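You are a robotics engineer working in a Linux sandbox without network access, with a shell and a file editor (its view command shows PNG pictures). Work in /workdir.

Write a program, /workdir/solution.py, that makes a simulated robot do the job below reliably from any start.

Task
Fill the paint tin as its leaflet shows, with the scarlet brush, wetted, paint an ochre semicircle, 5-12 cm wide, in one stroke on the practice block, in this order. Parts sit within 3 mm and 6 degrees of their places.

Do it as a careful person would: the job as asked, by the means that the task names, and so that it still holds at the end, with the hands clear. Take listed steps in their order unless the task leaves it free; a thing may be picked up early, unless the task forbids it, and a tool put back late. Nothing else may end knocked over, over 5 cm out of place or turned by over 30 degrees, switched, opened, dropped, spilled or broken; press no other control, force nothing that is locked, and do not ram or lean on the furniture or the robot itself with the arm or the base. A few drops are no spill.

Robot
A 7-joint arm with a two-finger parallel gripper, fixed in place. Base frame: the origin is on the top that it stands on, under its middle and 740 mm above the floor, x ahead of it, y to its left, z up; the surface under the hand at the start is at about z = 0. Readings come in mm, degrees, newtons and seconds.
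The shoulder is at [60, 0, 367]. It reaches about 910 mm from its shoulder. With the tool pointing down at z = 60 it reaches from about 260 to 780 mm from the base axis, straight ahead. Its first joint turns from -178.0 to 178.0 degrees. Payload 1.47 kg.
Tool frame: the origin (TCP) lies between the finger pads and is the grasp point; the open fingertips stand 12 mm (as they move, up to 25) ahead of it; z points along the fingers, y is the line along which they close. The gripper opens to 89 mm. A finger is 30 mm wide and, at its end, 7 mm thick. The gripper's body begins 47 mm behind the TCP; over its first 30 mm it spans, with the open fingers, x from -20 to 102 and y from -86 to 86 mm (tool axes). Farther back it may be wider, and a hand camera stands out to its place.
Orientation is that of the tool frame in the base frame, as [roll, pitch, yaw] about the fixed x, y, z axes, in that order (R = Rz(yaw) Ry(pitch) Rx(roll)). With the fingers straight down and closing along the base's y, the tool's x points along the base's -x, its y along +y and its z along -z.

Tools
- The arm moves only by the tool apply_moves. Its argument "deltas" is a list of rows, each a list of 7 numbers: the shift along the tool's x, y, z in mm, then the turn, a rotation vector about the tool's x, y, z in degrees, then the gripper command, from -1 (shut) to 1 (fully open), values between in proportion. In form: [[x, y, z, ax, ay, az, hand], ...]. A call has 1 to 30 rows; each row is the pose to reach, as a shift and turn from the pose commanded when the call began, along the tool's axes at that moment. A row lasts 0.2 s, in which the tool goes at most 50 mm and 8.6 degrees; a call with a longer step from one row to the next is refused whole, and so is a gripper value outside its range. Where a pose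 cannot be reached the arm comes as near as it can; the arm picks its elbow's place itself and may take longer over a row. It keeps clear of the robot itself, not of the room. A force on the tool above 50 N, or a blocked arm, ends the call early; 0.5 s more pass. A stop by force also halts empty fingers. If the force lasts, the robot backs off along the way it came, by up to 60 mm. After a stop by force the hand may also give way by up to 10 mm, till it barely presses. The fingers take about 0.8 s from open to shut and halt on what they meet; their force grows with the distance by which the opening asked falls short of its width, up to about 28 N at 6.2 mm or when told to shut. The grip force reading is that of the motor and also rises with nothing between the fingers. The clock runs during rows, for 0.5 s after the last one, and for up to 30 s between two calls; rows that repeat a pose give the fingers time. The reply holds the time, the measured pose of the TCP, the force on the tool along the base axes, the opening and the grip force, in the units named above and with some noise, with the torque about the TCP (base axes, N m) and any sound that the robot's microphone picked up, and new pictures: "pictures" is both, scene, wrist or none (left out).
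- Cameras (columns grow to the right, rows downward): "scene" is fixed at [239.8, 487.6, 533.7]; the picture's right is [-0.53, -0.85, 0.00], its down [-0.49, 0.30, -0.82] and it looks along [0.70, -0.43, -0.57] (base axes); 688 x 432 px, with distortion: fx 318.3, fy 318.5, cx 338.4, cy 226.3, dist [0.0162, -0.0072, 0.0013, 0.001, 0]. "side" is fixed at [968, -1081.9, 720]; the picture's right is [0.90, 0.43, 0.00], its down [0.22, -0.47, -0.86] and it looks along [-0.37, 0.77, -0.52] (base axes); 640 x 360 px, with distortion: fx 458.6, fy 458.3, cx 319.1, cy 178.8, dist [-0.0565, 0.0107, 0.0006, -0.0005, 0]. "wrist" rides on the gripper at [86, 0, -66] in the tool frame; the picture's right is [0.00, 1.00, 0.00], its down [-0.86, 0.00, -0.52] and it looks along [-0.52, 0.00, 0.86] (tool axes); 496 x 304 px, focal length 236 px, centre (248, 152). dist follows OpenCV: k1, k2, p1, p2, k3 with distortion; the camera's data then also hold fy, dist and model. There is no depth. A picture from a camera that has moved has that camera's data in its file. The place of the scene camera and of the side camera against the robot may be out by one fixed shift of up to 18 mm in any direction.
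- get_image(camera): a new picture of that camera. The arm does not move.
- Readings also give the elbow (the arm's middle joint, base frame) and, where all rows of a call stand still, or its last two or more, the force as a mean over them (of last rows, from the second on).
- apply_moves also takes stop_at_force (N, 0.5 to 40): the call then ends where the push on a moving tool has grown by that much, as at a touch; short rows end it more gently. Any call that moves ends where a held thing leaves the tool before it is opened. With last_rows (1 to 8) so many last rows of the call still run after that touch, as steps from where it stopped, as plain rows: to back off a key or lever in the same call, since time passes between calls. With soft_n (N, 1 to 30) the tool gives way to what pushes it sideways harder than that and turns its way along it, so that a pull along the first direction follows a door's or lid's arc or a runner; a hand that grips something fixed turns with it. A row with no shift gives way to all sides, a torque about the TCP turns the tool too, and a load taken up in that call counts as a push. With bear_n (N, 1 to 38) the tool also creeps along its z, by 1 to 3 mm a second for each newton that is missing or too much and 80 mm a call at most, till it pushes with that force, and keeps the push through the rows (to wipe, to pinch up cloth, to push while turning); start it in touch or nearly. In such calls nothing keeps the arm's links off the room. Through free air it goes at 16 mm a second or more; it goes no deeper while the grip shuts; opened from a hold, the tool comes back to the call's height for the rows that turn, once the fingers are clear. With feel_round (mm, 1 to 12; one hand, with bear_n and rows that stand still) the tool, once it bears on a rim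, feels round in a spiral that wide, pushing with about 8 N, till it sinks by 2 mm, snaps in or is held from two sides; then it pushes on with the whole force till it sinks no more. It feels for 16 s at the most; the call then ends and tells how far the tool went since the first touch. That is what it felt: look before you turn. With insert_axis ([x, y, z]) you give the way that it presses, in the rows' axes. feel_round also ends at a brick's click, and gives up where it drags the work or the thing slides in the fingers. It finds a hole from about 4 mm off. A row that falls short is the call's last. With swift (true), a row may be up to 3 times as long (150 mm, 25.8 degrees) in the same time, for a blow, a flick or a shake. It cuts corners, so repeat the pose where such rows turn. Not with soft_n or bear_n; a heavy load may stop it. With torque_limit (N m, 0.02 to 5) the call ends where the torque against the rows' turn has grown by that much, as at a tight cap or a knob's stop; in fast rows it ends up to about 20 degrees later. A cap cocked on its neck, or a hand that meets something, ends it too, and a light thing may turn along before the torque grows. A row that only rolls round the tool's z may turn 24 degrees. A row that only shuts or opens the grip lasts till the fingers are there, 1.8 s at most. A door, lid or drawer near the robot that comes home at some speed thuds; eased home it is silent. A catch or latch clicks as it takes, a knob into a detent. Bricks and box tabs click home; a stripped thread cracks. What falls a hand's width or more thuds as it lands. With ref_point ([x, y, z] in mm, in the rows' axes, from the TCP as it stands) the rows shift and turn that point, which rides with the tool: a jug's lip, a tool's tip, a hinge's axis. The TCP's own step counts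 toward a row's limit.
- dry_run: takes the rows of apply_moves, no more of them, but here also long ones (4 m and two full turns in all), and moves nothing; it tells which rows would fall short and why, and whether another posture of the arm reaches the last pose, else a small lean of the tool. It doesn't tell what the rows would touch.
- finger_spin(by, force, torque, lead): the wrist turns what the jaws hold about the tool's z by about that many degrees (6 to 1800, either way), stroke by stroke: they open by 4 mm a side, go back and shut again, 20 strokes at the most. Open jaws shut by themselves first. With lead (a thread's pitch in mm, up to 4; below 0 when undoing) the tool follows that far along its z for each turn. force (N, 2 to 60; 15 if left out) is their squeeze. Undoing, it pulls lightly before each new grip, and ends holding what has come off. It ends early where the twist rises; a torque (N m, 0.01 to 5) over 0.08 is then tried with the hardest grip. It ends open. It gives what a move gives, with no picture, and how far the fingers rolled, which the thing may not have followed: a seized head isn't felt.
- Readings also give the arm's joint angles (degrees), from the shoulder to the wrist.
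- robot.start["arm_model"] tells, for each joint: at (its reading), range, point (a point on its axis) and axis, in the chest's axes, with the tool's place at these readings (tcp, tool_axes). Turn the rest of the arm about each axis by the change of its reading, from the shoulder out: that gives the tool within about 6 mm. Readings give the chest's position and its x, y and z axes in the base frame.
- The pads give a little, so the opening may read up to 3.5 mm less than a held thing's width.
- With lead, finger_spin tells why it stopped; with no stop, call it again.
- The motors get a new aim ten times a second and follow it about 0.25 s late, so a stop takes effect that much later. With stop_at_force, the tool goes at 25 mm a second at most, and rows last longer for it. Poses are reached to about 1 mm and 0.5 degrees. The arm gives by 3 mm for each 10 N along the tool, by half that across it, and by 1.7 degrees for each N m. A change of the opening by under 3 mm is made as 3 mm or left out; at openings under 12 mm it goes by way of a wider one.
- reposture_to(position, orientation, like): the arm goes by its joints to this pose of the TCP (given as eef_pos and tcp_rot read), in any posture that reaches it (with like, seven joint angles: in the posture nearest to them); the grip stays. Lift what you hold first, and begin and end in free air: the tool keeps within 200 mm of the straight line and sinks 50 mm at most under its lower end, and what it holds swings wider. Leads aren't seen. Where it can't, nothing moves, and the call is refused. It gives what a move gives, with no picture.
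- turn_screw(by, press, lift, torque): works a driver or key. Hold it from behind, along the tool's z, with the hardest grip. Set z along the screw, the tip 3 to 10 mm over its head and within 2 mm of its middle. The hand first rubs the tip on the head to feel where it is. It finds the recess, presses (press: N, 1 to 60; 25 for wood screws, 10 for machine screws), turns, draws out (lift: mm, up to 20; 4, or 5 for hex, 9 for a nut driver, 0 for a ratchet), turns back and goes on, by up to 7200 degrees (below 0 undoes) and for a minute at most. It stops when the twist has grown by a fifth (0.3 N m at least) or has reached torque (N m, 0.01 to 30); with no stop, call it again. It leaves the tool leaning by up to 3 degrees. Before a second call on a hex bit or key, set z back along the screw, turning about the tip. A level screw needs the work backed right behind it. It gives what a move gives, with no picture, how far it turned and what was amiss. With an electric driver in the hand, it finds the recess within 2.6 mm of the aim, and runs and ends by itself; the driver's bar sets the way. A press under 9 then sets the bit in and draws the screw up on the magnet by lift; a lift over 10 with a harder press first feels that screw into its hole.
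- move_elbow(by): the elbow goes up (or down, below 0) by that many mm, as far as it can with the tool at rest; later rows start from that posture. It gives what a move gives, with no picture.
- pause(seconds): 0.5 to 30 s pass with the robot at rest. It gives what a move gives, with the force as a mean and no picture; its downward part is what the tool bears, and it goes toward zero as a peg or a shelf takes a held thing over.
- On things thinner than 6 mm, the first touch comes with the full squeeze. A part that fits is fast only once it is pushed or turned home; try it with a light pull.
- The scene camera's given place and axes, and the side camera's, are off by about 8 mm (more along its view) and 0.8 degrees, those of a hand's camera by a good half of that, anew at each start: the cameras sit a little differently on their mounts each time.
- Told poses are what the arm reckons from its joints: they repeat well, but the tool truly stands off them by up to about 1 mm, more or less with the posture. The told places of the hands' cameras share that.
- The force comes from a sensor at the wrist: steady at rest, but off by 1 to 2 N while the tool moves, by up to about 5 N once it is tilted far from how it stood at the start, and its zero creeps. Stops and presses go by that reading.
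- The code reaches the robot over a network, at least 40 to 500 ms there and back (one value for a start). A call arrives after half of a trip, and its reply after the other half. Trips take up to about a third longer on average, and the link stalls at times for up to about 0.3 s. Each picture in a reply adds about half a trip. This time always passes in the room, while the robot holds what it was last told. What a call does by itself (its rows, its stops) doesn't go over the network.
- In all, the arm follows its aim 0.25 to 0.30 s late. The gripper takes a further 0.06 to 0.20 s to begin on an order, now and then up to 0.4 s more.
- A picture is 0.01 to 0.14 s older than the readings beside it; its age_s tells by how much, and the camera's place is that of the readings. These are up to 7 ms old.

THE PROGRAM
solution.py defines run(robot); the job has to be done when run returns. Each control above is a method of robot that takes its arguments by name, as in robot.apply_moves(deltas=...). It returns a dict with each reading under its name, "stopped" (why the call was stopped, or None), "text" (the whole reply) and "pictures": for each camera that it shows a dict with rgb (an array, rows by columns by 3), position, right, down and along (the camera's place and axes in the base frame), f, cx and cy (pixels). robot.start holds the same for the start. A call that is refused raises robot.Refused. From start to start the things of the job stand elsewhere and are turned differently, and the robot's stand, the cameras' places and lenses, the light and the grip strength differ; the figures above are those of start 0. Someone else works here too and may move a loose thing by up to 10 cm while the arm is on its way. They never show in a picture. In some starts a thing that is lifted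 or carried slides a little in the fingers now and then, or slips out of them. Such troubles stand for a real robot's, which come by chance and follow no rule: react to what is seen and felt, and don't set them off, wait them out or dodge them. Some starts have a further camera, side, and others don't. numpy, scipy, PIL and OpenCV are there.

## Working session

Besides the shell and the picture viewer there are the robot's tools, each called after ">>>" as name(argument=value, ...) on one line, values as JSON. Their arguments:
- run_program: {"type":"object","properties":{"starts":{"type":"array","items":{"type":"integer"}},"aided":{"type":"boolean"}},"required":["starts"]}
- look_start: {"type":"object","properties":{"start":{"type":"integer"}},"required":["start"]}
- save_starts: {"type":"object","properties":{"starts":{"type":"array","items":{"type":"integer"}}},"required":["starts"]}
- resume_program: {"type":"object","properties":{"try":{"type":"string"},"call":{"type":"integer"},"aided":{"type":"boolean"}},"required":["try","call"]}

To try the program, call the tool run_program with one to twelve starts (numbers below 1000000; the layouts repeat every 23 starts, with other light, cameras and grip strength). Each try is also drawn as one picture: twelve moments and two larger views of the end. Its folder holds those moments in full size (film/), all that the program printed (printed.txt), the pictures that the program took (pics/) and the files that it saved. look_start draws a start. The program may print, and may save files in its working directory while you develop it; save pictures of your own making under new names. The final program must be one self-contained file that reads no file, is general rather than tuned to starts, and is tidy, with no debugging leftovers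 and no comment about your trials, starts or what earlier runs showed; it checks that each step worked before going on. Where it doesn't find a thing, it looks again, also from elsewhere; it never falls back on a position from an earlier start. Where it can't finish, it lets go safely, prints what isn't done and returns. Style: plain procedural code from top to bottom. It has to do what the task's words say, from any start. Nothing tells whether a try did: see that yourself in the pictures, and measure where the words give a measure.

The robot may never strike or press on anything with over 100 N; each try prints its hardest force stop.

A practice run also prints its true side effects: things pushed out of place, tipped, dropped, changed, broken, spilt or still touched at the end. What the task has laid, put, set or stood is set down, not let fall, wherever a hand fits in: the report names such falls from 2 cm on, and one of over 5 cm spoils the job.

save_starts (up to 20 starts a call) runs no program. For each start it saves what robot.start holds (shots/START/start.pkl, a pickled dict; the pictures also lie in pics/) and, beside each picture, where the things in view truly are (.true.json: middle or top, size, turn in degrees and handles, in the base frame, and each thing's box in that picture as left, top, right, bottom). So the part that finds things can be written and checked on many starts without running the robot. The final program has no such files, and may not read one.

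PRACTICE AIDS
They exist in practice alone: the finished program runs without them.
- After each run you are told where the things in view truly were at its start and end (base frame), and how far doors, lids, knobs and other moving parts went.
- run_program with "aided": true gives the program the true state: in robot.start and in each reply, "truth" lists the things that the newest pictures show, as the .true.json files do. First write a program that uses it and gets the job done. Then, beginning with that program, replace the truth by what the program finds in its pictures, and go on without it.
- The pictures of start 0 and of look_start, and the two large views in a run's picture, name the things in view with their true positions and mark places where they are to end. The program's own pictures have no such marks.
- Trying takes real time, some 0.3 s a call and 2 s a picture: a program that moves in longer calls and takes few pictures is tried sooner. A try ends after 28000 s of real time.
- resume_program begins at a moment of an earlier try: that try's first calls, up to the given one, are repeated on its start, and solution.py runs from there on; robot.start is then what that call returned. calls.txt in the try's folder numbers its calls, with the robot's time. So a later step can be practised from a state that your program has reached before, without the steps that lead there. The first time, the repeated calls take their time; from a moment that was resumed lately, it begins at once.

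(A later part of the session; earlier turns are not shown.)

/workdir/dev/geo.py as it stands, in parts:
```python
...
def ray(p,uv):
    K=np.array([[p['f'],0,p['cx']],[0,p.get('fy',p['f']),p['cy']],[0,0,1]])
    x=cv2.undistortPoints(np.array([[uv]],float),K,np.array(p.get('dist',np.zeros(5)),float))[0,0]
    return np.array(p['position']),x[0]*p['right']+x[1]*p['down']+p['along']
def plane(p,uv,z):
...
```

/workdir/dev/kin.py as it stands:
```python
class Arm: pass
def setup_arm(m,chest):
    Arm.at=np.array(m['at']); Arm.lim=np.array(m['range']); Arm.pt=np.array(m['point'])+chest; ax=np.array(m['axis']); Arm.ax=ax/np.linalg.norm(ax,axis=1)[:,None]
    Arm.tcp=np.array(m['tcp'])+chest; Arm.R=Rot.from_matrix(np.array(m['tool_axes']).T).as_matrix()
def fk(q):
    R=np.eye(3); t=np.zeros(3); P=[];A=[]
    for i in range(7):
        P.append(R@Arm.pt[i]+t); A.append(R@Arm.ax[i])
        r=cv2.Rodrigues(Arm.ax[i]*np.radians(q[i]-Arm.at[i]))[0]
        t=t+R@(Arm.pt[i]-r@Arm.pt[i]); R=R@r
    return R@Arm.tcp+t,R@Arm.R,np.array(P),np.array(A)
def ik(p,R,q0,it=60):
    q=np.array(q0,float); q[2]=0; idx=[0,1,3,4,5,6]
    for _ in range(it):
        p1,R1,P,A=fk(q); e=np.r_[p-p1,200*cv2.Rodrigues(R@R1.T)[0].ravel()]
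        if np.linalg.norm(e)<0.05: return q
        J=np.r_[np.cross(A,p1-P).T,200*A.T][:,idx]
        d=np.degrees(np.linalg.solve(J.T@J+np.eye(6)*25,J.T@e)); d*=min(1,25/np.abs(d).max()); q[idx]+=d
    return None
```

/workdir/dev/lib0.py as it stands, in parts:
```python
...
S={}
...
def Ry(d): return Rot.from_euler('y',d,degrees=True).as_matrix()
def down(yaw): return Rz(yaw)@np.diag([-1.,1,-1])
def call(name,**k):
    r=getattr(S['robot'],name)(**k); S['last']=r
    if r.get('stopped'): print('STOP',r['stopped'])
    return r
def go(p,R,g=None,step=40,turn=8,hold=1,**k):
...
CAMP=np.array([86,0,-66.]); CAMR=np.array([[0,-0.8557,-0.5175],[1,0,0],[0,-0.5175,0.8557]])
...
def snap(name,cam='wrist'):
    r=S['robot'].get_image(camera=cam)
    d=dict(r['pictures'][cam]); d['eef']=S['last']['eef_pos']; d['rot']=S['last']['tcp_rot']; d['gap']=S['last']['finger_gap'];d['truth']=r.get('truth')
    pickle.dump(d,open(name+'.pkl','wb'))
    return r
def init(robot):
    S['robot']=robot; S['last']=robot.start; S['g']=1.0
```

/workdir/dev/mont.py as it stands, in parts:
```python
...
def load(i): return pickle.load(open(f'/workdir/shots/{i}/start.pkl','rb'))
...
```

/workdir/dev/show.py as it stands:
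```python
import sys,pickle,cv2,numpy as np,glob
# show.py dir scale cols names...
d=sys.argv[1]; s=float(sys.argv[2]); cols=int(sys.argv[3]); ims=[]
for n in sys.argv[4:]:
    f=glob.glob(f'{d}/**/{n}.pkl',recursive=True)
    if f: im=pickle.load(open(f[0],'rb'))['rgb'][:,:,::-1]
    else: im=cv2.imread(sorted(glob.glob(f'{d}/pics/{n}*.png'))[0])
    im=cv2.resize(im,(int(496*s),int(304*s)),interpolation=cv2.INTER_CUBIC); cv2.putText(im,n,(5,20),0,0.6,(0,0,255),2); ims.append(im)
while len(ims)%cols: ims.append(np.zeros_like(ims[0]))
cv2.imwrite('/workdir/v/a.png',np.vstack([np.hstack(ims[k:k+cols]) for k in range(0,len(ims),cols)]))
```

>>> run_program(starts=[1])

```text
start 1: the program ran to its end; ended at 68 s after 38 calls; force stops 1, the hardest at 53 N; side effects: spilled 26 ml or g; something was spilt; picture: runs/005_start1/film.png
truly, at the start (base frame, mm): studio paint tin middle [490.0, 230.0, 17.0], turned 0.0 degrees; lemon yellow whole pan middle [285.0, 69.0, 6.0], turned 3.0 degrees; yellow ochre whole pan middle [175.0, 28.0, 6.0], turned -94.0 degrees; orange whole pan middle [516.0, 447.0, 18.0], turned -37.0 degrees; cadmium red whole pan middle [254.0, 426.0, 18.0], turned -70.0 degrees; rose whole pan middle [158.0, 193.0, 18.0], turned 166.0 degrees; violet whole pan middle [276.0, 250.0, 18.0], turned -150.0 degrees; cobalt blue whole pan middle [190.0, 420.0, 18.0], turned -53.0 degrees; turquoise whole pan middle [224.0, 256.0, 18.0], turned 140.0 degrees; sap green whole pan middle [363.0, 257.0, 18.0], turned 170.0 degrees; burnt umber whole pan middle [191.0, 138.0, 14.0], turned 6.0 degrees; lamp black whole pan middle [509.0, 129.0, 12.0], turned -28.0 degrees; chinese white whole pan middle [373.0, 408.0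, 18.0], turned 90.0 degrees; travel brush tube middle [290.0, 380.0, 24.0], turned 0.0 degrees; scarlet brush middle [765.0, 320.0, 27.0], turned 180.0 degrees; practice block middle [695.0, 220.0, 16.0], turned 0.0 degrees
truly, at the end (base frame, mm): studio paint tin middle [491.0, 225.0, 17.0], turned 5.0 degrees; lemon yellow whole pan middle [285.0, 69.0, 6.0], turned 3.0 degrees; yellow ochre whole pan middle [175.0, 28.0, 6.0], turned -94.0 degrees; orange whole pan middle [516.0, 447.0, 18.0], turned -37.0 degrees; cadmium red whole pan middle [254.0, 426.0, 18.0], turned -70.0 degrees; rose whole pan middle [158.0, 193.0, 18.0], turned 166.0 degrees; violet whole pan middle [276.0, 250.0, 18.0], turned -150.0 degrees; cobalt blue whole pan middle [190.0, 420.0, 18.0], turned -53.0 degrees; turquoise whole pan middle [224.0, 256.0, 18.0], turned 140.0 degrees; sap green whole pan middle [363.0, 257.0, 18.0], turned 170.0 degrees; burnt umber whole pan middle [191.0, 138.0, 14.0], turned 6.0 degrees; lamp black whole pan middle [509.0, 129.0, 12.0], turned -28.0 degrees; chinese white whole pan middle [373.0, 408.0, 18.0], turned 90.0 degrees; travel brush tube middle [290.0, 380.0, 24.0], turned 0.0 degrees; scarlet brush middle [765.0, 320.0, 27.0], turned 180.0 degrees; practice block middle [695.0, 220.0, 16.0], turned 0.0 degrees
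  15.7    0.   141.4  114.9   74.1 -159.2]
 [  24.3   45.3    0.   128.5  -66.4  -82.1    5.7]
 [  24.3   45.3    0.   128.5  -66.4  -82.1    5.7]
 [  24.3   45.3    0.   128.5  -66.4  -82.1    5.7]
 [  28.8   15.7    0.   141.4  114.9   74.1 -159.2]
 [  28.8   15.7    0.   141.4  114.9   74.1 -159.2]]
rep [  28.8   15.7    0.   141.4  114.9   74.1 -159.2] [  26.2   15.9    2.6  141.2  114.4   73.6 -159.4] [ 0.8 -0.2 -0.2] 6.4
[35.4, 33.2, 6.1, 126.0, 126.4, 69.0, -165.4]
[31.0, 45.6, 1.0, 102.4, 114.6, 68.5, -151.5]
[27.3, 65.1, -2.5, 67.2, 105.9, 68.5, -133.5]
short [ 7.7 -1.3 16.2] time: 17.4
eef_pos: [657.7, 447.3, 96.9]
tcp_rot: [170.3, -81.5, 99.6]
wrist_force: [5.7, -4.9, 15.6]
ft_torque: [-1.73, -0.09, 0.74]
finger_gap: 88.8
grasp_force: 0.0
joint angles: [24.5, 75.8, -6.0, 62.1, 105.4, 72.5, -138.7]
elbow: [332.1, 118.0, 388.0]
joints allow a turn about the tool's z of: 
[24.5, 75.8, -6.0, 62.1, 105.4, 72.5, -138.7]
STOP stopped in row 5: the force on the tool passed its limit at 53 N (the readings are from after the stop); the commanded pose is now the measured one
short [24.   8.3 17.6] time: 19.4
eef_pos: [539.0, 456.9, 98.3]
tcp_rot: [148.8, -81.6, 123.1]
wrist_force: [1.7, -1.1, -0.9]
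ft_torque: [0.37, 0.06, 0.32]
finger_gap: 88.8
grasp_force: 0.1
joint angles: [27.0, 60.0, -1.5, 93.3, 109.6, 73.7, -158.6]
elbow: [310.0, 125.9, 468.1]
joints allow a turn about the tool's z of: [
[27.0, 60.0, -1.5, 93.3, 109.6, 73.7, -158.6]
[30.4, 51.7, 3.2, 121.9, 121.6, 80.2, -175.1]
rep [ 28.1  13.3   0.  122.9  -0.   43.8 118.1] [ 29.2  13.2  -1.1 123.    0.3  43.7 117.8] [-0.4 -0.1  0. ] 6.7
[690, 320, 110] 90 [27.6, 66.1, -1.5, 50.1, 1.5, 63.8, 116.2] [ 0.4 -0.1  0. ]
[620, 330, 130] 180 [18.9, 50.0, 16.3, 78.0, -15.0, 54.4, 38.8] [-0.4  0.1  0.3]
[620, 380, 130] 90 [35.2, 54.8, -1.6, 67.5, 1.6, 57.5, 123.2] [ 0.7  0.3 -0.9]
[300, 100, 100] 90 [27.2, -4.8, -5.1, 171.4, -3.2, 13.2, 115.5] [-1.4  0.5  1.4]
[290, 0, 80] 30 [9.7, -1.1, -10.2, 175.6, -0.4, 6.0, 150.0] [ 0.8 -0.5  0. ]
[400, 400, 80] 90 [38.5, 34.6, 11.3, 114.9, -12.7, 31.7, 148.4] [-1.4  0.8 -0.7]
[200, 400, 80] 180 [35.9, 25.7, 31.0, 136.7, -33.2, 24.4, 95.3] [-0.5 -0.1 -0.4]
[600, 100, 80] 90 [3.2, 37.7, 7.5, 108.9, -7.8, 33.8, 105.4] [ 0.7  0.7 -1.2]
[490, 230, 60] 180 [2.0, 35.7, 24.5, 122.0, -30.8, 28.2, 50.0] [-0.2  0.8 -0.2]
[290, 380, 60] 180 [29.2, 31.0, 25.9, 131.4, -34.0, 23.9, 83.6] [ 0.5 -0.3 -0.5]
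[290, 330, 90] 90 [40.5, 17.4, 12.9, 142.7, -10.7, 20.7, 152.9] [ 0.7 -0.4  0.7]
```

```bash
cd /workdir; python3 dev/show.py runs/005_start1 1.6 2 l0 l1 l2 l3 l4 l5
```

```text
(no output)
```

View /workdir/v/a.png

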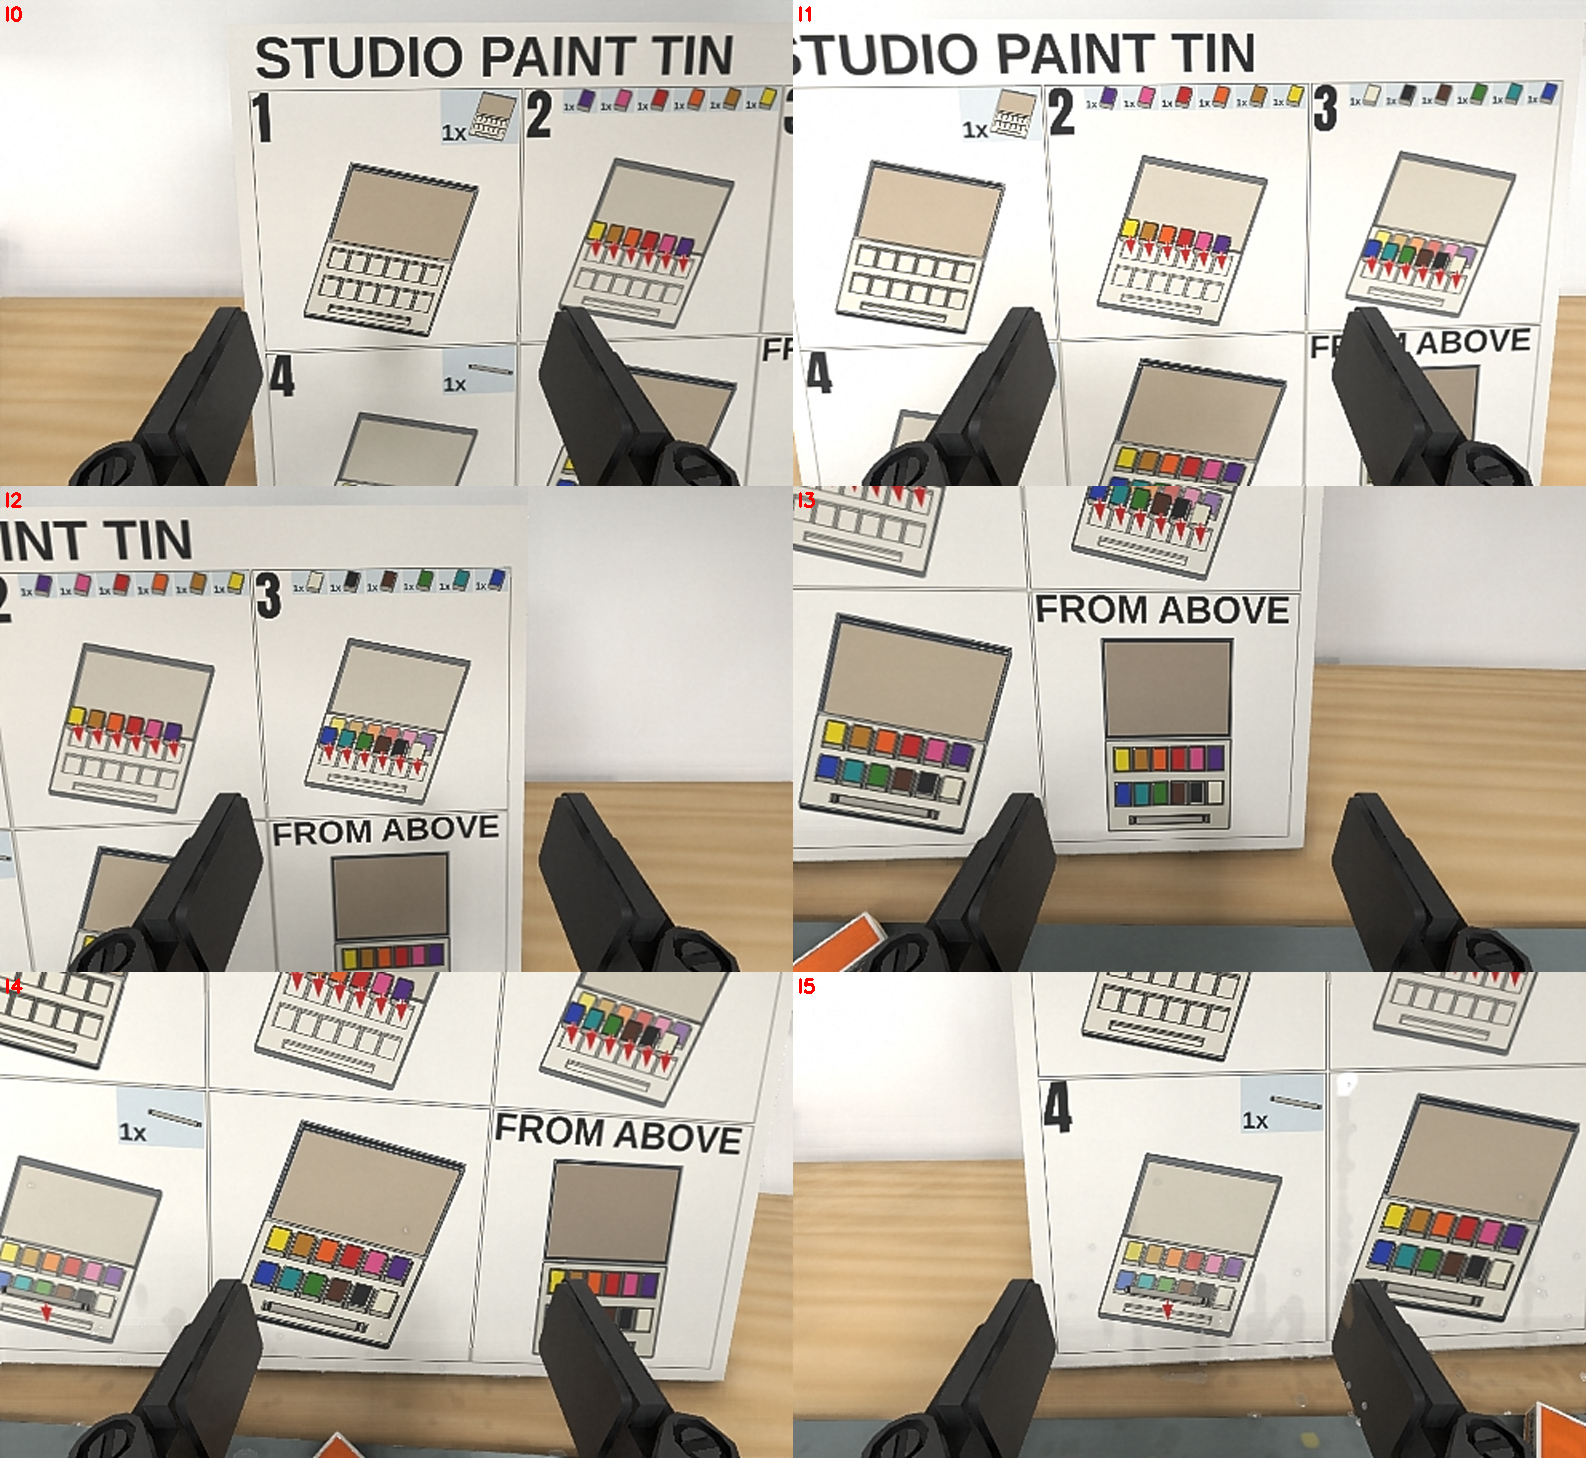

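```bash
cd /workdir
cat > dev/rect.py <<'E'
import numpy as np,cv2,pickle
def rect(p,x0,x1,y0,y1,z,s,M=np.eye(3),T=(0,0,0)):
    X,Y=np.meshgrid(np.arange(x0,x1,1/s),np.arange(y1,y0,-1/s)); P=np.stack([X,Y,np.full_like(X,z)],-1)@M.T+T-p['position']
    d=P@p['along']; u=P@p['right']/d*p['f']+p['cx']-0.5; v=P@p['down']/d*p['f']+p['cy']-0.5
    return cv2.remap(p['rgb'][:,:,::-1],u.astype('f4'),v.astype('f4'),cv2.INTER_CUBIC)
def grid(im,x0,y1,s,st=20):
    for k in range(0,im.shape[1],int(st*s)): cv2.line(im,(k,0),(k,8),(0,0,255)); cv2.putText(im,str(int(x0+k/s)),(k+2,20),0,0.4,(0,0,255))
    for k in range(0,im.shape[0],int(st*s)): cv2.line(im,(0,k),(8,k),(0,0,255)); cv2.putText(im,str(int(y1-k/s)),(10,k+4),0,0.4,(0,0,255))
    return im
E
python3 - <<'E'
import sys; sys.path.insert(0,'dev')
from rect import *
ims=[]
for n in ('a1','a3'):
    p=pickle.load(open(f'runs/003_start1/{n}.pkl','rb'))
    ims.append(grid(rect(p,-100,100,-80,200,21,4,T=(490,230,0)),-100,200,4))
cv2.imwrite('v/a.png',np.hstack(ims))
E
python3 dev/show.py runs/005_start1 1.6 2 b690_320 b620_330 b620_380 b290_380; mv v/a.png v/b.png
python3 - <<'E'
import sys; sys.path.insert(0,'dev')
from rect import *
ims=[]
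for n in ('a1','a3'):
    p=pickle.load(open(f'runs/003_start1/{n}.pkl','rb'))
    ims.append(grid(rect(p,-100,100,-80,200,21,4,T=(490,230,0)),-100,200,4))
cv2.imwrite('v/a.png',np.hstack(ims))
E
```

```text
(no output)
```

View /workdir/v/a.png

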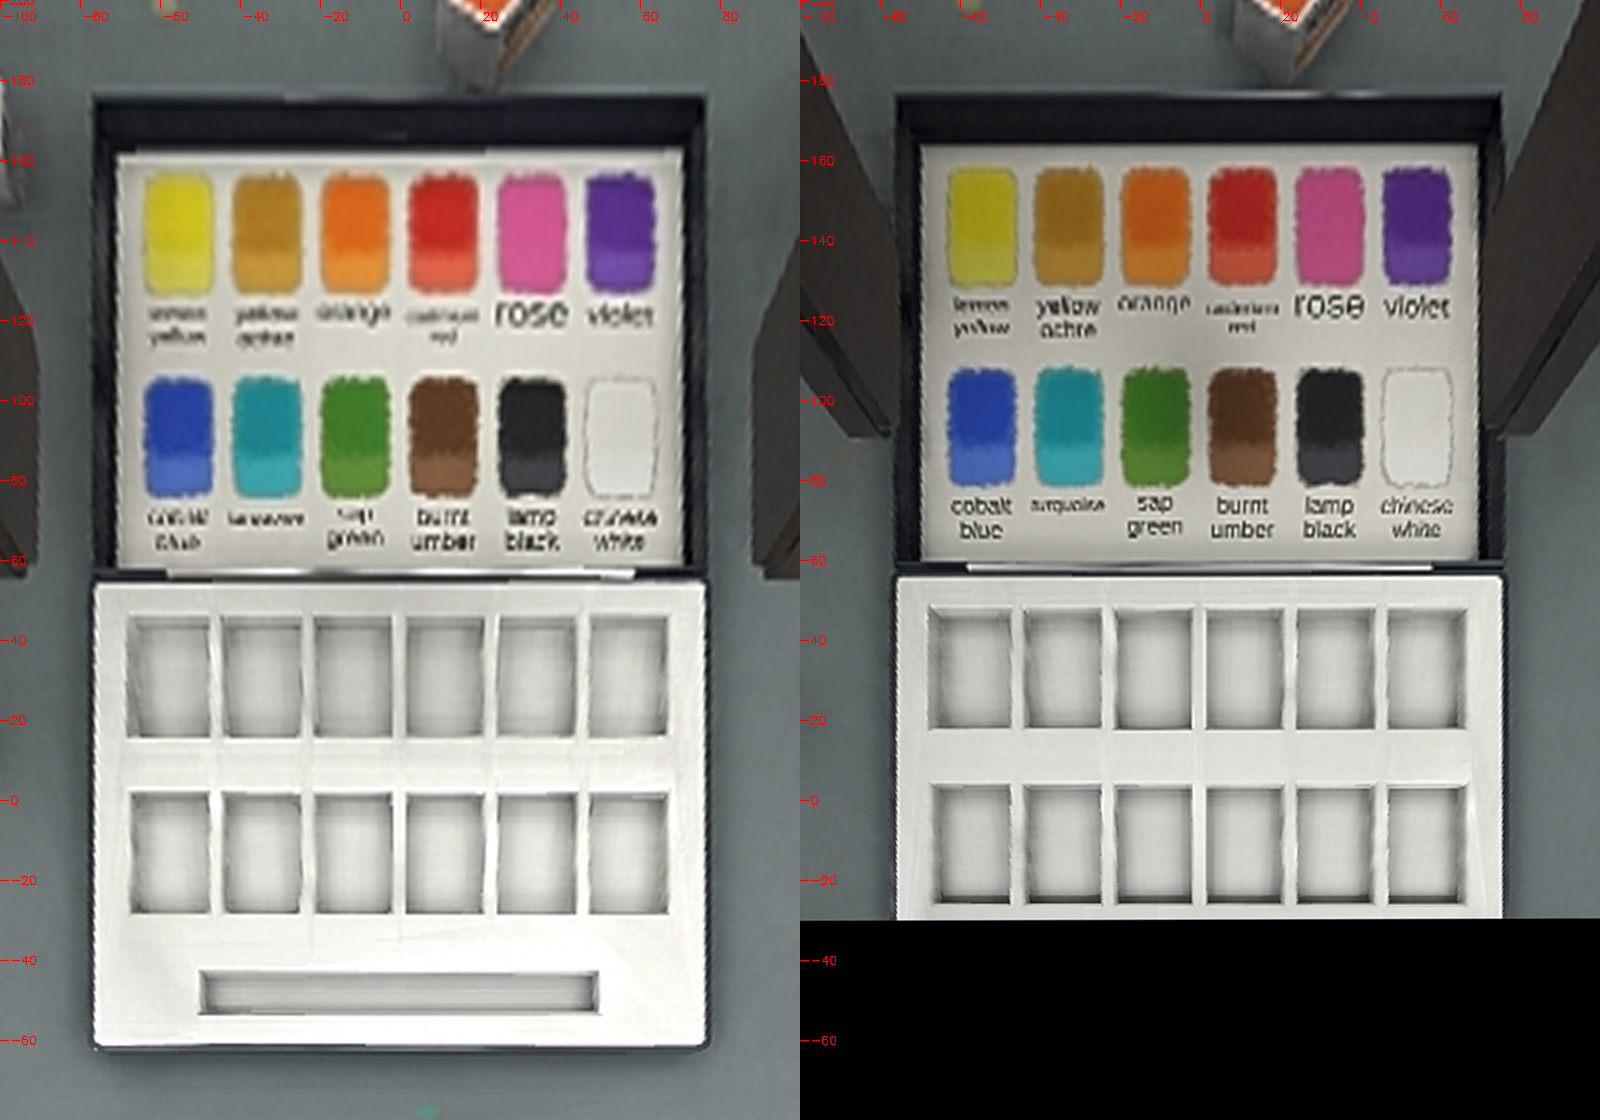

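View /workdir/v/b.png

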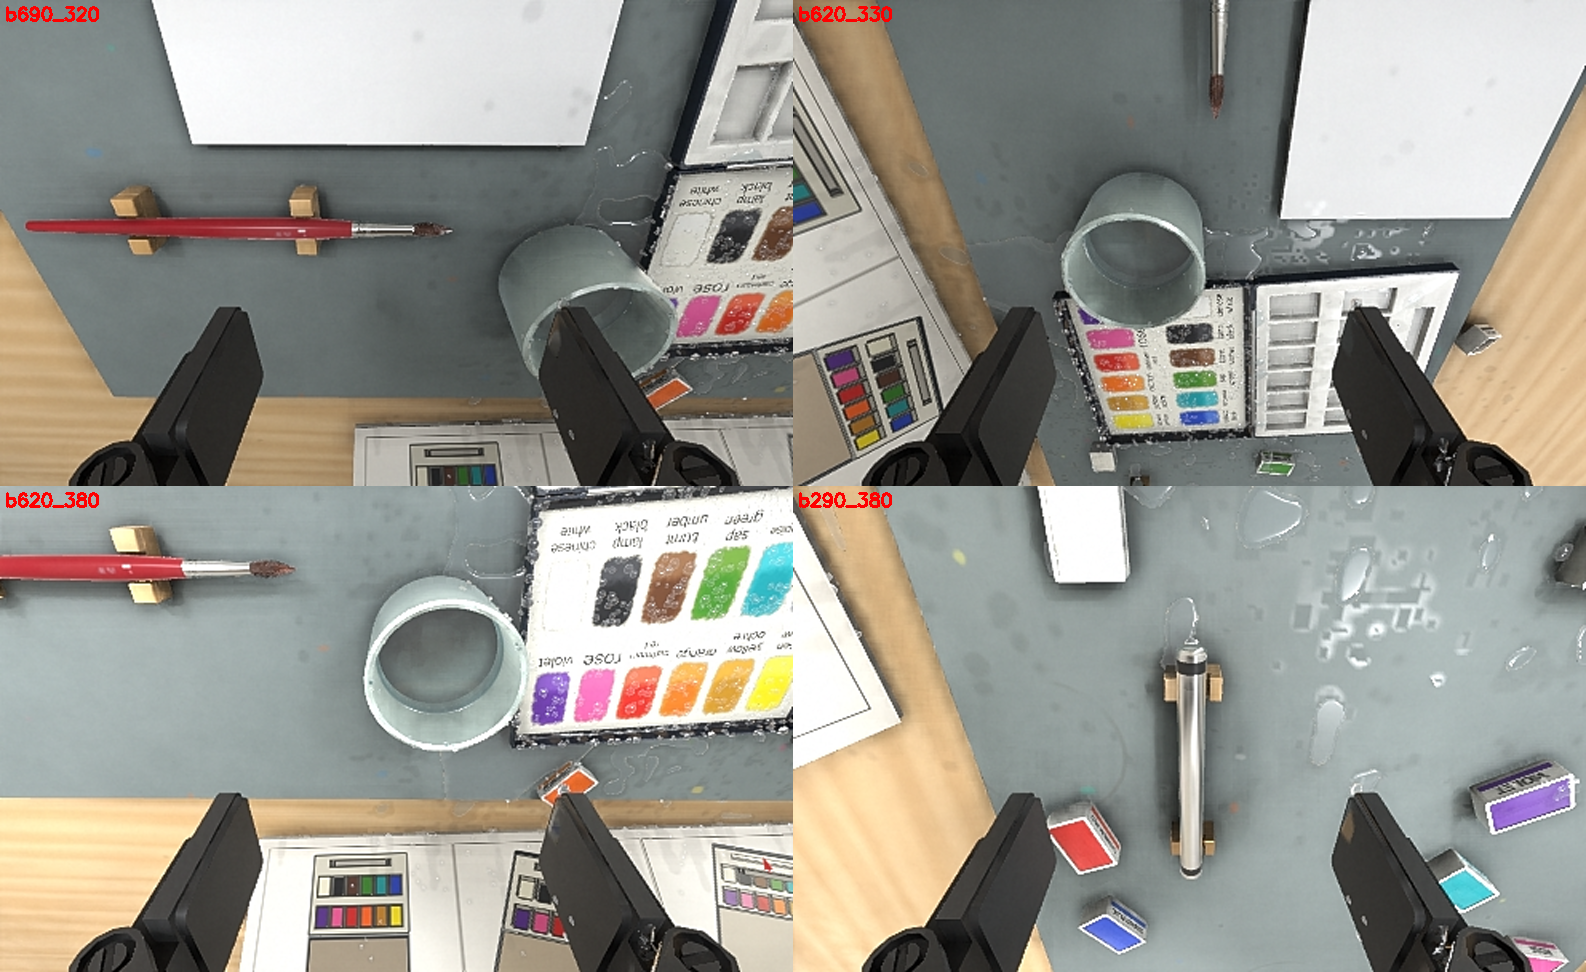

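```bash
cd /workdir; cat >> dev/kin.py <<'E'
def ik(p,R,q0,it=80):
    q=np.array(q0,float); W=np.array([0,0,1,0,.25,0,0])
    for k in range(it):
        p1,R1,P,A=fk(q); e=np.r_[p-p1,200*cv2.Rodrigues(R@R1.T)[0].ravel()]
        J=np.r_[np.cross(A,p1-P).T,200*A.T]
        Ji=J.T@np.linalg.inv(J@J.T+np.eye(6)*9)
        n=np.linalg.svd(J)[2][-1]; s=-(n@(W*q))/(n@(W*n)+0.02)*0.7
        if np.linalg.norm(e)<0.05 and abs(s)<0.5: return q
        d=np.degrees(Ji@e)+n*np.clip(s,-10,10); d*=min(1,25/np.abs(d).max()); q+=d
    return q if np.linalg.norm(e)<0.5 else None
def best_ik(p,R):
    p=np.array(p,float); w=p-247*R[:,2]; a=np.degrees(np.arctan2(w[1],w[0]-60)); out=[]
    for j5,j6 in ((0,30),(90,60),(-90,60),(0,-50)):
        q=np.array([a,25,0,120,j5,j6,0.]); R1=fk(q)[1]; M=R1.T@R; q[6]=np.degrees(np.arctan2(M[1,0]-M[0,1],M[0,0]+M[1,1]))
        q=ik(p,R,q)
        if q is None: continue
        q[[0,2,4,6]]=(q[[0,2,4,6]]+180)%360-180
        if np.all(q>Arm.lim[:,0]+2) and np.all(q<Arm.lim[:,1]-2): out.append(q)
    return min(out,key=lambda q:abs(q[2])+.5*abs(q[4])) if out else None
def rep(p,R):
    q=best_ik(p,R); t0=S['last']['time']
    if q is None: print('no ik',p); return False
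    try:
        r=call('reposture_to',position=[float(x) for x in p],orientation=[float(x) for x in Rot.from_matrix(R).as_euler('xyz',degrees=True)],like=[float(x) for x in q])
        if S.get('v'): print('rep',q,np.array(r['joint angles'])-q,np.array(r['eef_pos'])-p,round(r['time']-t0,1))
        return True
    except S['robot'].Refused as e: print('refused',e)
def start(robot):
    np.set_printoptions(suppress=True,precision=1,linewidth=150)
    init(robot); setup_arm(robot.start['arm_model'],np.array(robot.start['chest position']))
E
cat > dev/e4.py <<'E'
def run(robot):
    start(robot); S['v']=1
    c=robot.start['pictures']['scene']; r,d,a=(np.array(c[k]) for k in ('right','down','along'))
    P=np.array(c['position'])+a*430+d*130
    for k,(R,g) in enumerate(((np.c_[r,-a,d],1),(np.c_[-a,-r,d],1),(np.c_[-a,-r,d],-0.2),(np.c_[a,r,d],-0.2))):
        R=Rot.from_matrix(R).as_matrix(); rep(P,R); go(P,R,g=g,hold=5); snap(f'g{k}','scene')
    T=np.array([490,230,20.]); k=0
    rep(T+[0,0,200],down(90)); go(T+[0,0,200],down(90),g=1,hold=4)
    for yaw in (90,180,270,30,135,225):
        for tilt,dist in ((-20,200),(0,200),(-25,280)):
            R=down(yaw)@Ry(-tilt); cam=R@CAMR; at=T+[0,30,0]
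            p=at-cam[:,2]*dist+cam[:,1]*dist*0.18-R@CAMP
            if rep(p,R): snap(f't{k}'); k+=1
E
cat dev/lib0.py dev/kin.py dev/e4.py > solution.py
```

```text
(no output)
```

>>> run_program(starts=[1])

```text
start 1: the program ran to its end; ended at 68 s after 44 calls; force stops 0; side effects: none; picture: runs/006_start1/film.png
truly, at the start (base frame, mm): studio paint tin middle [490.0, 230.0, 17.0], turned 0.0 degrees; lemon yellow whole pan middle [285.0, 69.0, 6.0], turned 3.0 degrees; yellow ochre whole pan middle [175.0, 28.0, 6.0], turned -94.0 degrees; orange whole pan middle [516.0, 447.0, 18.0], turned -37.0 degrees; cadmium red whole pan middle [254.0, 426.0, 18.0], turned -70.0 degrees; rose whole pan middle [158.0, 193.0, 18.0], turned 166.0 degrees; violet whole pan middle [276.0, 250.0, 18.0], turned -150.0 degrees; cobalt blue whole pan middle [190.0, 420.0, 18.0], turned -53.0 degrees; turquoise whole pan middle [224.0, 256.0, 18.0], turned 140.0 degrees; sap green whole pan middle [363.0, 257.0, 18.0], turned 170.0 degrees; burnt umber whole pan middle [191.0, 138.0, 14.0], turned 6.0 degrees; lamp black whole pan middle [509.0, 129.0, 12.0], turned -28.0 degrees; chinese white whole pan middle [373.0, 408.0, 18.0], turned 90.0 degrees; travel brush tube middle [290.0, 380.0, 24.0], turned 0.0 degrees; scarlet brush middle [765.0, 320.0, 27.0], turned 180.0 degrees; practice block middle [695.0, 220.0, 16.0], turned 0.0 degrees
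truly, at the end (base frame, mm): studio paint tin middle [490.0, 230.0, 17.0], turned 0.0 degrees; lemon yellow whole pan middle [285.0, 69.0, 6.0], turned 3.0 degrees; yellow ochre whole pan middle [175.0, 28.0, 6.0], turned -94.0 degrees; orange whole pan middle [516.0, 447.0, 18.0], turned -37.0 degrees; cadmium red whole pan middle [254.0, 426.0, 18.0], turned -70.0 degrees; rose whole pan middle [158.0, 193.0, 18.0], turned 166.0 degrees; violet whole pan middle [276.0, 250.0, 18.0], turned -150.0 degrees; cobalt blue whole pan middle [190.0, 420.0, 18.0], turned -53.0 degrees; turquoise whole pan middle [224.0, 256.0, 18.0], turned 140.0 degrees; sap green whole pan middle [363.0, 257.0, 18.0], turned 170.0 degrees; burnt umber whole pan middle [191.0, 138.0, 14.0], turned 6.0 degrees; lamp black whole pan middle [509.0, 129.0, 12.0], turned -28.0 degrees; chinese white whole pan middle [373.0, 408.0, 18.0], turned 90.0 degrees; travel brush tube middle [290.0, 380.0, 24.0], turned 0.0 degrees; scarlet brush middle [765.0, 320.0, 27.0], turned 180.0 degrees; practice block middle [695.0, 220.0, 16.0], turned 0.0 degrees
rep [-54.3 -19.7   4.6 146.1 -47.4  38.8  -3.4] [-0.8 -0.1  0.7  0.1  0.2 -0.3 -0.4] [-0.2 -0.2 -0. ] 3.6
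rep [-54.3 -19.7   4.6 146.1 -47.4  38.8  86.6] [-0.5  0.   0.5 -0.   0.2 -0.  -0.1] [-0.1  0.1 -0.2] 3.1
rep [-54.3 -19.7   4.6 146.1 -47.4  38.8  86.6] [-0.5  0.   0.5 -0.   0.2 -0.  -0.2] [-0.3  0.1 -0.2] 1.3
rep [-54.3 -19.7   4.6 146.1 -47.4  38.8 -93.4] [-1.2 -0.1  1.2 -0.   0.7 -0.1 -0.5] [-0.   0.2  0.2] 4.8
rep [ 28.1  11.2  -0.  121.9  -0.   46.9 118.1] [-2.   0.1  2.3  0.  -0.9 -0.2  0.9] [-0.1  0.5 -0.2] 5.4
rep [ 43.6  36.6  -2.2  98.4 -15.7  59.6 141.4] [ 0.9  0.3 -1.  -0.4  0.6  0.2 -0.4] [ 0.2  0.5 -0.4] 1.5
rep [ 32.4  23.3  -0.  119.4  -0.   37.4 122.4] [ 0.3 -0.2 -0.2  0.   0.5  0.1 -0.3] [-0.7  0.6  0.4] 1.7
rep [ 46.5  34.8  -2.3  88.3 -16.8  75.6 141.3] [ 0.6  0.2 -0.6 -0.4  0.5  0.2 -0.2] [-0.1  0.8  0.1] 2.0
rep [ 39.6  14.2  -6.4 141.2 -50.2  12.2  81.8] [-1.8 -0.1  1.9 -0.2 -0.9  0.7  0.7] [ 0.3 -0.4  0.1] 2.6
rep [ 32.   20.5  -0.  123.7  -0.   35.8  32. ] [-0.7 -0.   0.8 -0.1 -0.6  0.1  0.6] [0.1 0.5 0.4] 2.2
rep [ 37.2  -1.4   0.2 146.4 -46.4  20.8  79.1] [-0.3 -0.1  0.3 -0.   0.4  0.  -0.3] [-0.  -0.1  0.2] 2.1
rep [  16.7   18.7    4.6  131.4   38.9   28.  -103.3] [ 0.2 -0.1 -0.1  0.1 -0.4 -0.1  0.3] [-0.1 -0.2  0.3] 4.9
rep [ 29.8  21.2  -0.  122.6  -0.   36.2 -60.2] [-0.   0.2  0.  -0.3  0.   0.5  0.1] [-0.1 -0.1 -0.6] 2.1
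rep [  14.8    7.5    1.3  132.3   39.1   39.8 -104.3] [-0.8  0.1  0.6 -0.3 -0.1  0.4 -0.2] [ 0.1 -0.4  0.2] 2.1
no ik [537.5 287.4 131.8]
no ik [501.5 266.7 143.8]
no ik [550.7 295.  207.6]
rep [ 47.2  23.2  -3.9 123.  -31.3  37.5 114.2] [ 1.1  0.1 -1.2  0.1  0.5 -0.2 -0.2] [ 0.2 -0.2 -0.3] 5.6
rep [ 32.6  21.8  -0.  121.8  -0.   36.5  77.6] [-0.2 -0.1  0.3  0.1 -0.1 -0.3  0.3] [ 0.   0.1 -0.1] 2.0
rep [ 50.3  14.9  -2.2 121.  -32.4  50.5 115.6] [-0.  -0.1  0.1 -0.   0.   0.   0.3] [-0.2 -0.1 -0. ] 2.0
rep [ 21.3  13.4  12.9 146.2  41.4   1.6 -52.9] [-2.7  0.   2.1  0.2 -2.6  0.   1.9] [-0.2 -0.2 -0.4] 4.6
rep [ 30.8  20.3  -0.  124.1  -0.   35.6 -14.2] [ 0.  -0.   0.  -0.2 -0.2  0.1  0. ] [0.3 0.5 0.1] 2.2
rep [ 33.8  -4.   -1.8 152.7  38.2   8.7 -49.7] [-2.8 -0.1  2.8 -0.   1.   0.  -0.9] [ 0.3 -0.5  0.5] 2.0
```

```bash
cd /workdir; python3 - <<'E'
import sys; sys.path.insert(0,'dev')
from rect import *
from scipy.spatial.transform import Rotation as Rot
ims=[]
for k in (0,1,2):
    p=pickle.load(open(f'runs/006_start1/g{k}.pkl','rb')); R=Rot.from_euler('xyz',p['rot'],degrees=True).as_matrix()
    M=np.c_[R[:,0],-R[:,2],R[:,1]] if k==0 else np.c_[R[:,1],-R[:,2],R[:,0]]
    ims.append(grid(rect(p,-140,140,-40,340,0,2,M=M,T=np.array(p['eef'])),-140,340,2))
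cv2.imwrite('v/a.png',np.hstack(ims))
E
```

```text
(no output)
```

View /workdir/v/a.png

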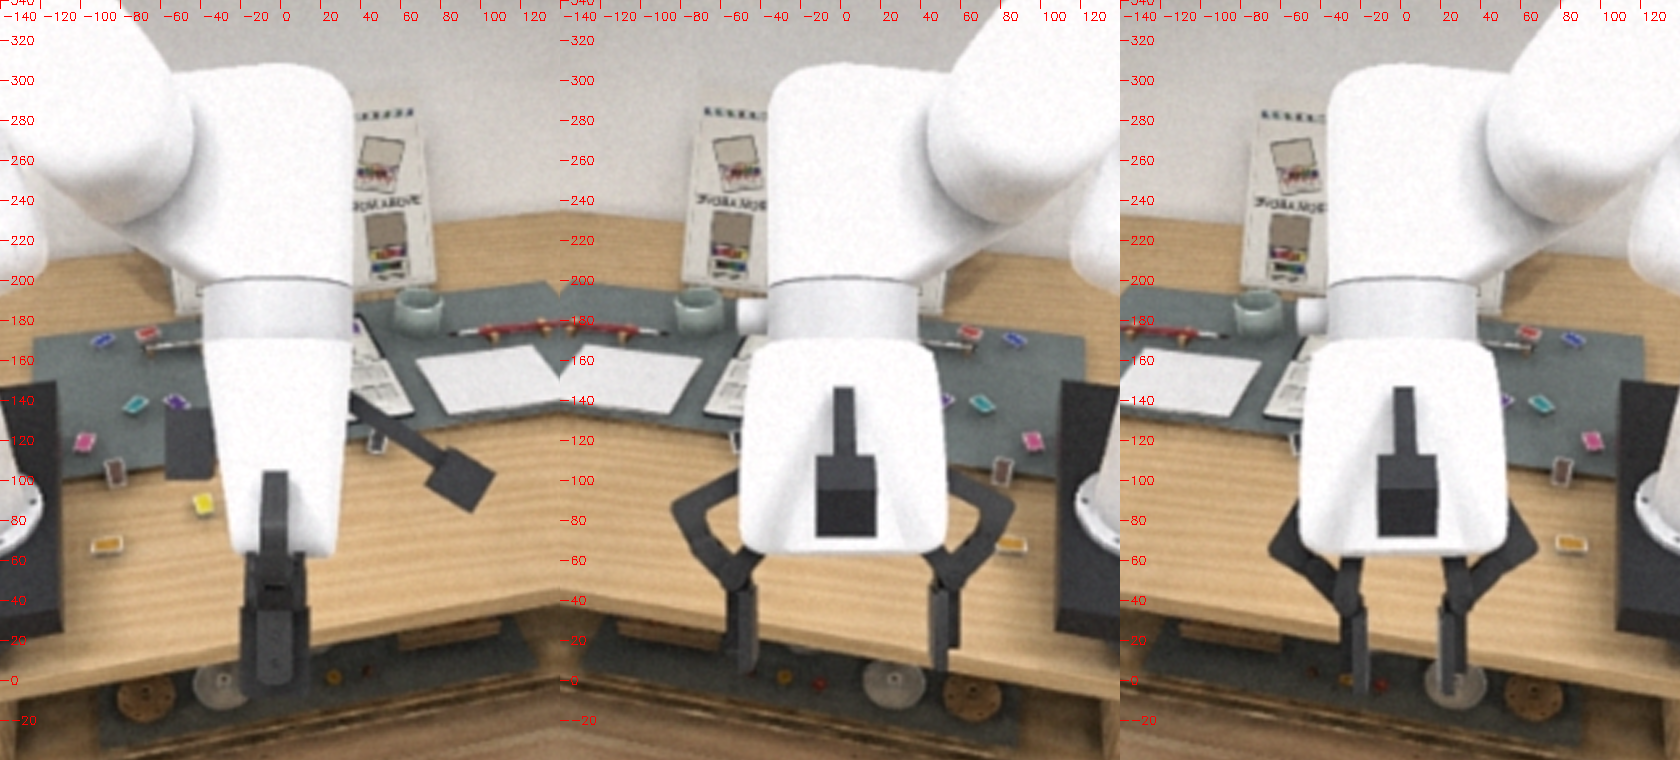

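```bash
cd /workdir
cat > dev/cal.py <<'E'
import numpy as np,cv2,pickle,sys
from scipy.optimize import least_squares
from scipy.ndimage import map_coordinates,gaussian_filter1d
from scipy.spatial.transform import Rotation as Rot
np.set_printoptions(suppress=True,precision=2,linewidth=150)
V=[pickle.load(open(f'/workdir/runs/006_start1/t{k}.pkl','rb')) for k in range(15)]
T=np.array([490,230,0.])
def cam(v,c):
    R=np.c_[v['right'],v['down'],v['along']]; return v['position']+R@c[:3],R@Rot.from_rotvec(np.radians(c[3:6])).as_matrix()
def proj(v,c,P):
    o,R=cam(v,c); Q=(P+T-o)@R; return Q[...,:2]/Q[...,2:]*v['f']*(1+c[6]/100)+[247.5,151.5]
def samp(im,uv): return map_coordinates(im,[uv[...,1],uv[...,0]],order=1,mode='constant',cval=np.nan)
fm=np.zeros((304,496),np.uint8)
for s in (1,-1):
    cv2.fillPoly(fm,[np.array([[248+s*(x-248),y] for x,y in ((132,186),(156,186),(172,230),(150,304),(35,304),(45,275),(80,262))])],1)
def tray(g):
    x0,x1,y0,y1,z=g[:5]; t=np.linspace(.08,.92,24); o=np.ones_like(t)
    P=np.r_[np.c_[x0*o,y0+(y1-y0)*t,z*o],np.c_[x1*o,y0+(y1-y0)*t,z*o],np.c_[x0+(x1-x0)*t,y0*o,z*o],np.c_[x0+(x1-x0)*t,y1*o,z*o]]
    N=np.repeat([[-1,0,0],[1,0,0],[0,-1,0],[0,1,0.]],24,0); return P,N
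def sw(g): return np.c_[g[6:].reshape(-1,2),np.full(11,g[5])]
c=np.zeros(7); g=np.r_[-78,78,-59,59,21,14,np.array([[-57+22.8*i,y] for y in (150,97) for i in range(6)][:11]).ravel()]
for it,rng in enumerate((7,4,2.5,2,2)):
    M=[]
    for v in V:
        im=v['rgb'].astype(float); gr=im.mean(2); gr[fm>0]=np.nan
        P,N=tray(g); s=np.arange(-rng-1,rng+1.01,.1); uv=proj(v,c,P[:,None]+N[:,None]*s[:,None]); pr=samp(gr,uv)
        ok=np.isfinite(pr).all(1); d=-gaussian_filter1d(np.nan_to_num(pr),4,axis=1,order=1); d[:,:8]=0; d[:,-8:]=0; k=d.argmax(1); ok&=d.max(1)>2
        E=uv[np.arange(len(P)),k]; tn=proj(v,c,P+np.cross(N,[0,0,1]))-proj(v,c,P); n=np.c_[-tn[:,1],tn[:,0]]; n/=np.linalg.norm(n,axis=1)[:,None]
        C=[];okc=[]
        for q in sw(g):
            X,Y=np.meshgrid(np.arange(-11,11.1,.5),np.arange(-18.5,18.6,.5)); G=q+np.stack([X,Y,0*X],-1); u=proj(v,c,G); b=im.min(2).copy(); b[fm>0]=np.nan; a=samp(b,u)
            if not np.isfinite(a).all(): okc.append(False); C.append([0,0]); continue
            hi,lo=np.percentile(a,92),np.percentile(a,55); w=np.clip((hi-a)/(hi-lo)*2-.5,0,1); C.append(proj(v,c,(G*w[...,None]).sum((0,1))/w.sum())); okc.append(True)
        M.append((ok,E,n,np.array(okc),np.array(C)))
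    def res(x,split=False):
        r=[]
        for v,(ok,E,n,okc,C) in zip(V,M):
            r.append(np.r_[((proj(v,x[:7],tray(x[7:])[0])-E)*n).sum(1)[ok],2*(proj(v,x[:7],sw(x[7:]))-C)[okc].ravel()])
        return r if split else np.r_[np.concatenate(r),x[6]*100]
    x=least_squares(res,np.r_[c,g],loss='soft_l1',f_scale=.5).x; c,g=x[:7],x[7:]
    print(c,g[:6],np.array([np.sqrt(np.mean(r**2)) for r in res(x,True)]))
print(g[6:].reshape(-1,2).T)
pickle.dump((c,g),open('/workdir/dev/cal1.pkl','wb'))
X,Y=np.meshgrid(np.arange(-90,90,.125),np.arange(70,-70,-.125)); acc=[]
for v in V:
    u=proj(v,c,np.stack([X,Y,0*X+g[4]],-1)); gr=v['rgb'].mean(2); gr[fm>0]=np.nan; a=samp(gr,u); acc.append(a/np.nanpercentile(a,90))
m=np.nanmean(acc,0); cv2.imwrite('/workdir/v/a.png',np.clip((m-.3)*330,0,255).astype('u1'))
def edges(pr,ax):
    d=gaussian_filter1d(pr,2,order=1); return [(round(float(ax[i]),2),round(float(d[i]*100),1)) for i in range(1,len(d)-1) if abs(d[i])>.004 and abs(d[i])>=abs(d[i-1]) and abs(d[i])>abs(d[i+1])]
print(edges(m[(Y[:,0]>24)&(Y[:,0]<44)].mean(0),X[0])); print(edges(m[(Y[:,0]>-50)&(Y[:,0]<-44)].mean(0),X[0]))
print(edges(m[:,(abs(X[0])>6)&(abs(X[0])<18)].mean(1),Y[:,0]))
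E
python3 dev/cal.py 2>&1 | grep -v Warn
```

```text
[-1.23  3.68 -6.41 -0.    0.05  0.05  0.  ] [-78.89  80.43 -60.89  60.31  20.3   16.08] [0.71 0.33 0.78 1.25 1.   1.05 1.39 1.25 1.34 1.07 0.85 0.89 1.06 1.01 1.36]
[-1.56  3.52 -5.55 -0.08  0.13  0.05 -0.  ] [-78.56  79.89 -60.37  60.1   20.76  14.39] [0.22 0.19 0.8  0.93 0.71 0.95 0.52 0.99 0.5  0.83 0.64 0.88 0.96 1.16 0.74]
[-1.57  3.35 -5.56 -0.13  0.12  0.07 -0.  ] [-78.54  79.84 -60.32  59.99  20.84  14.06] [0.22 0.18 0.8  0.62 0.51 0.6  0.3  0.65 0.47 0.75 0.65 0.64 0.7  0.85 0.48]
[-1.51  3.32 -5.45 -0.13  0.11  0.07 -0.  ] [-78.5   79.78 -60.26  59.87  20.86  14.05] [0.26 0.21 0.6  0.33 0.27 0.3  0.29 0.62 0.26 0.55 0.22 0.27 0.37 0.33 0.2 ]
[-1.51  3.33 -5.48 -0.13  0.11  0.07 -0.  ] [-78.51  79.78 -60.27  59.85  20.86  14.06] [0.27 0.22 0.52 0.33 0.27 0.3  0.29 0.57 0.26 0.47 0.22 0.27 0.25 0.33 0.2 ]
[[-59.03 -35.01 -11.21  12.67  36.56  60.46 -59.05 -35.07 -11.26  12.59  36.47]
 [160.15 159.97 160.   160.08 159.97 160.04 104.9  104.91 104.77 104.83 104.74]]
[(-80.38, -0.7), (-78.5, 5.7), (-70.12, -2.8), (-66.12, 0.4), (-48.38, 2.2), (-45.25, -2.0), (-42.75, 0.5), (-24.38, 2.4), (-21.62, -2.0), (-19.12, 0.5), (-2.25, -0.5), (-0.75, 2.1), (2.25, -2.3), (21.25, -0.4), (23.0, 2.5), (26.0, -2.1), (45.12, -0.9), (46.75, 2.8), (49.88, -2.5), (64.62, -0.4), (66.38, -0.4), (68.38, -0.7), (70.5, 3.1), (79.88, -6.6)]
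[(-80.25, 0.8), (-78.5, 5.0), (-51.0, -3.2), (-48.25, 0.6), (49.38, -0.5), (52.5, 3.7), (79.62, -4.4), (81.5, -1.8)]
[(66.38, -3.6), (63.25, 4.3), (61.12, -4.5), (59.88, 6.0), (51.38, -2.4), (22.5, -1.3), (20.12, 4.7), (5.62, -2.7), (-20.5, -0.5), (-22.62, -1.5), (-26.0, 4.9), (-40.88, -2.7), (-47.62, -1.6), (-49.5, -1.1), (-52.5, 5.5), (-60.38, -5.8)]
```

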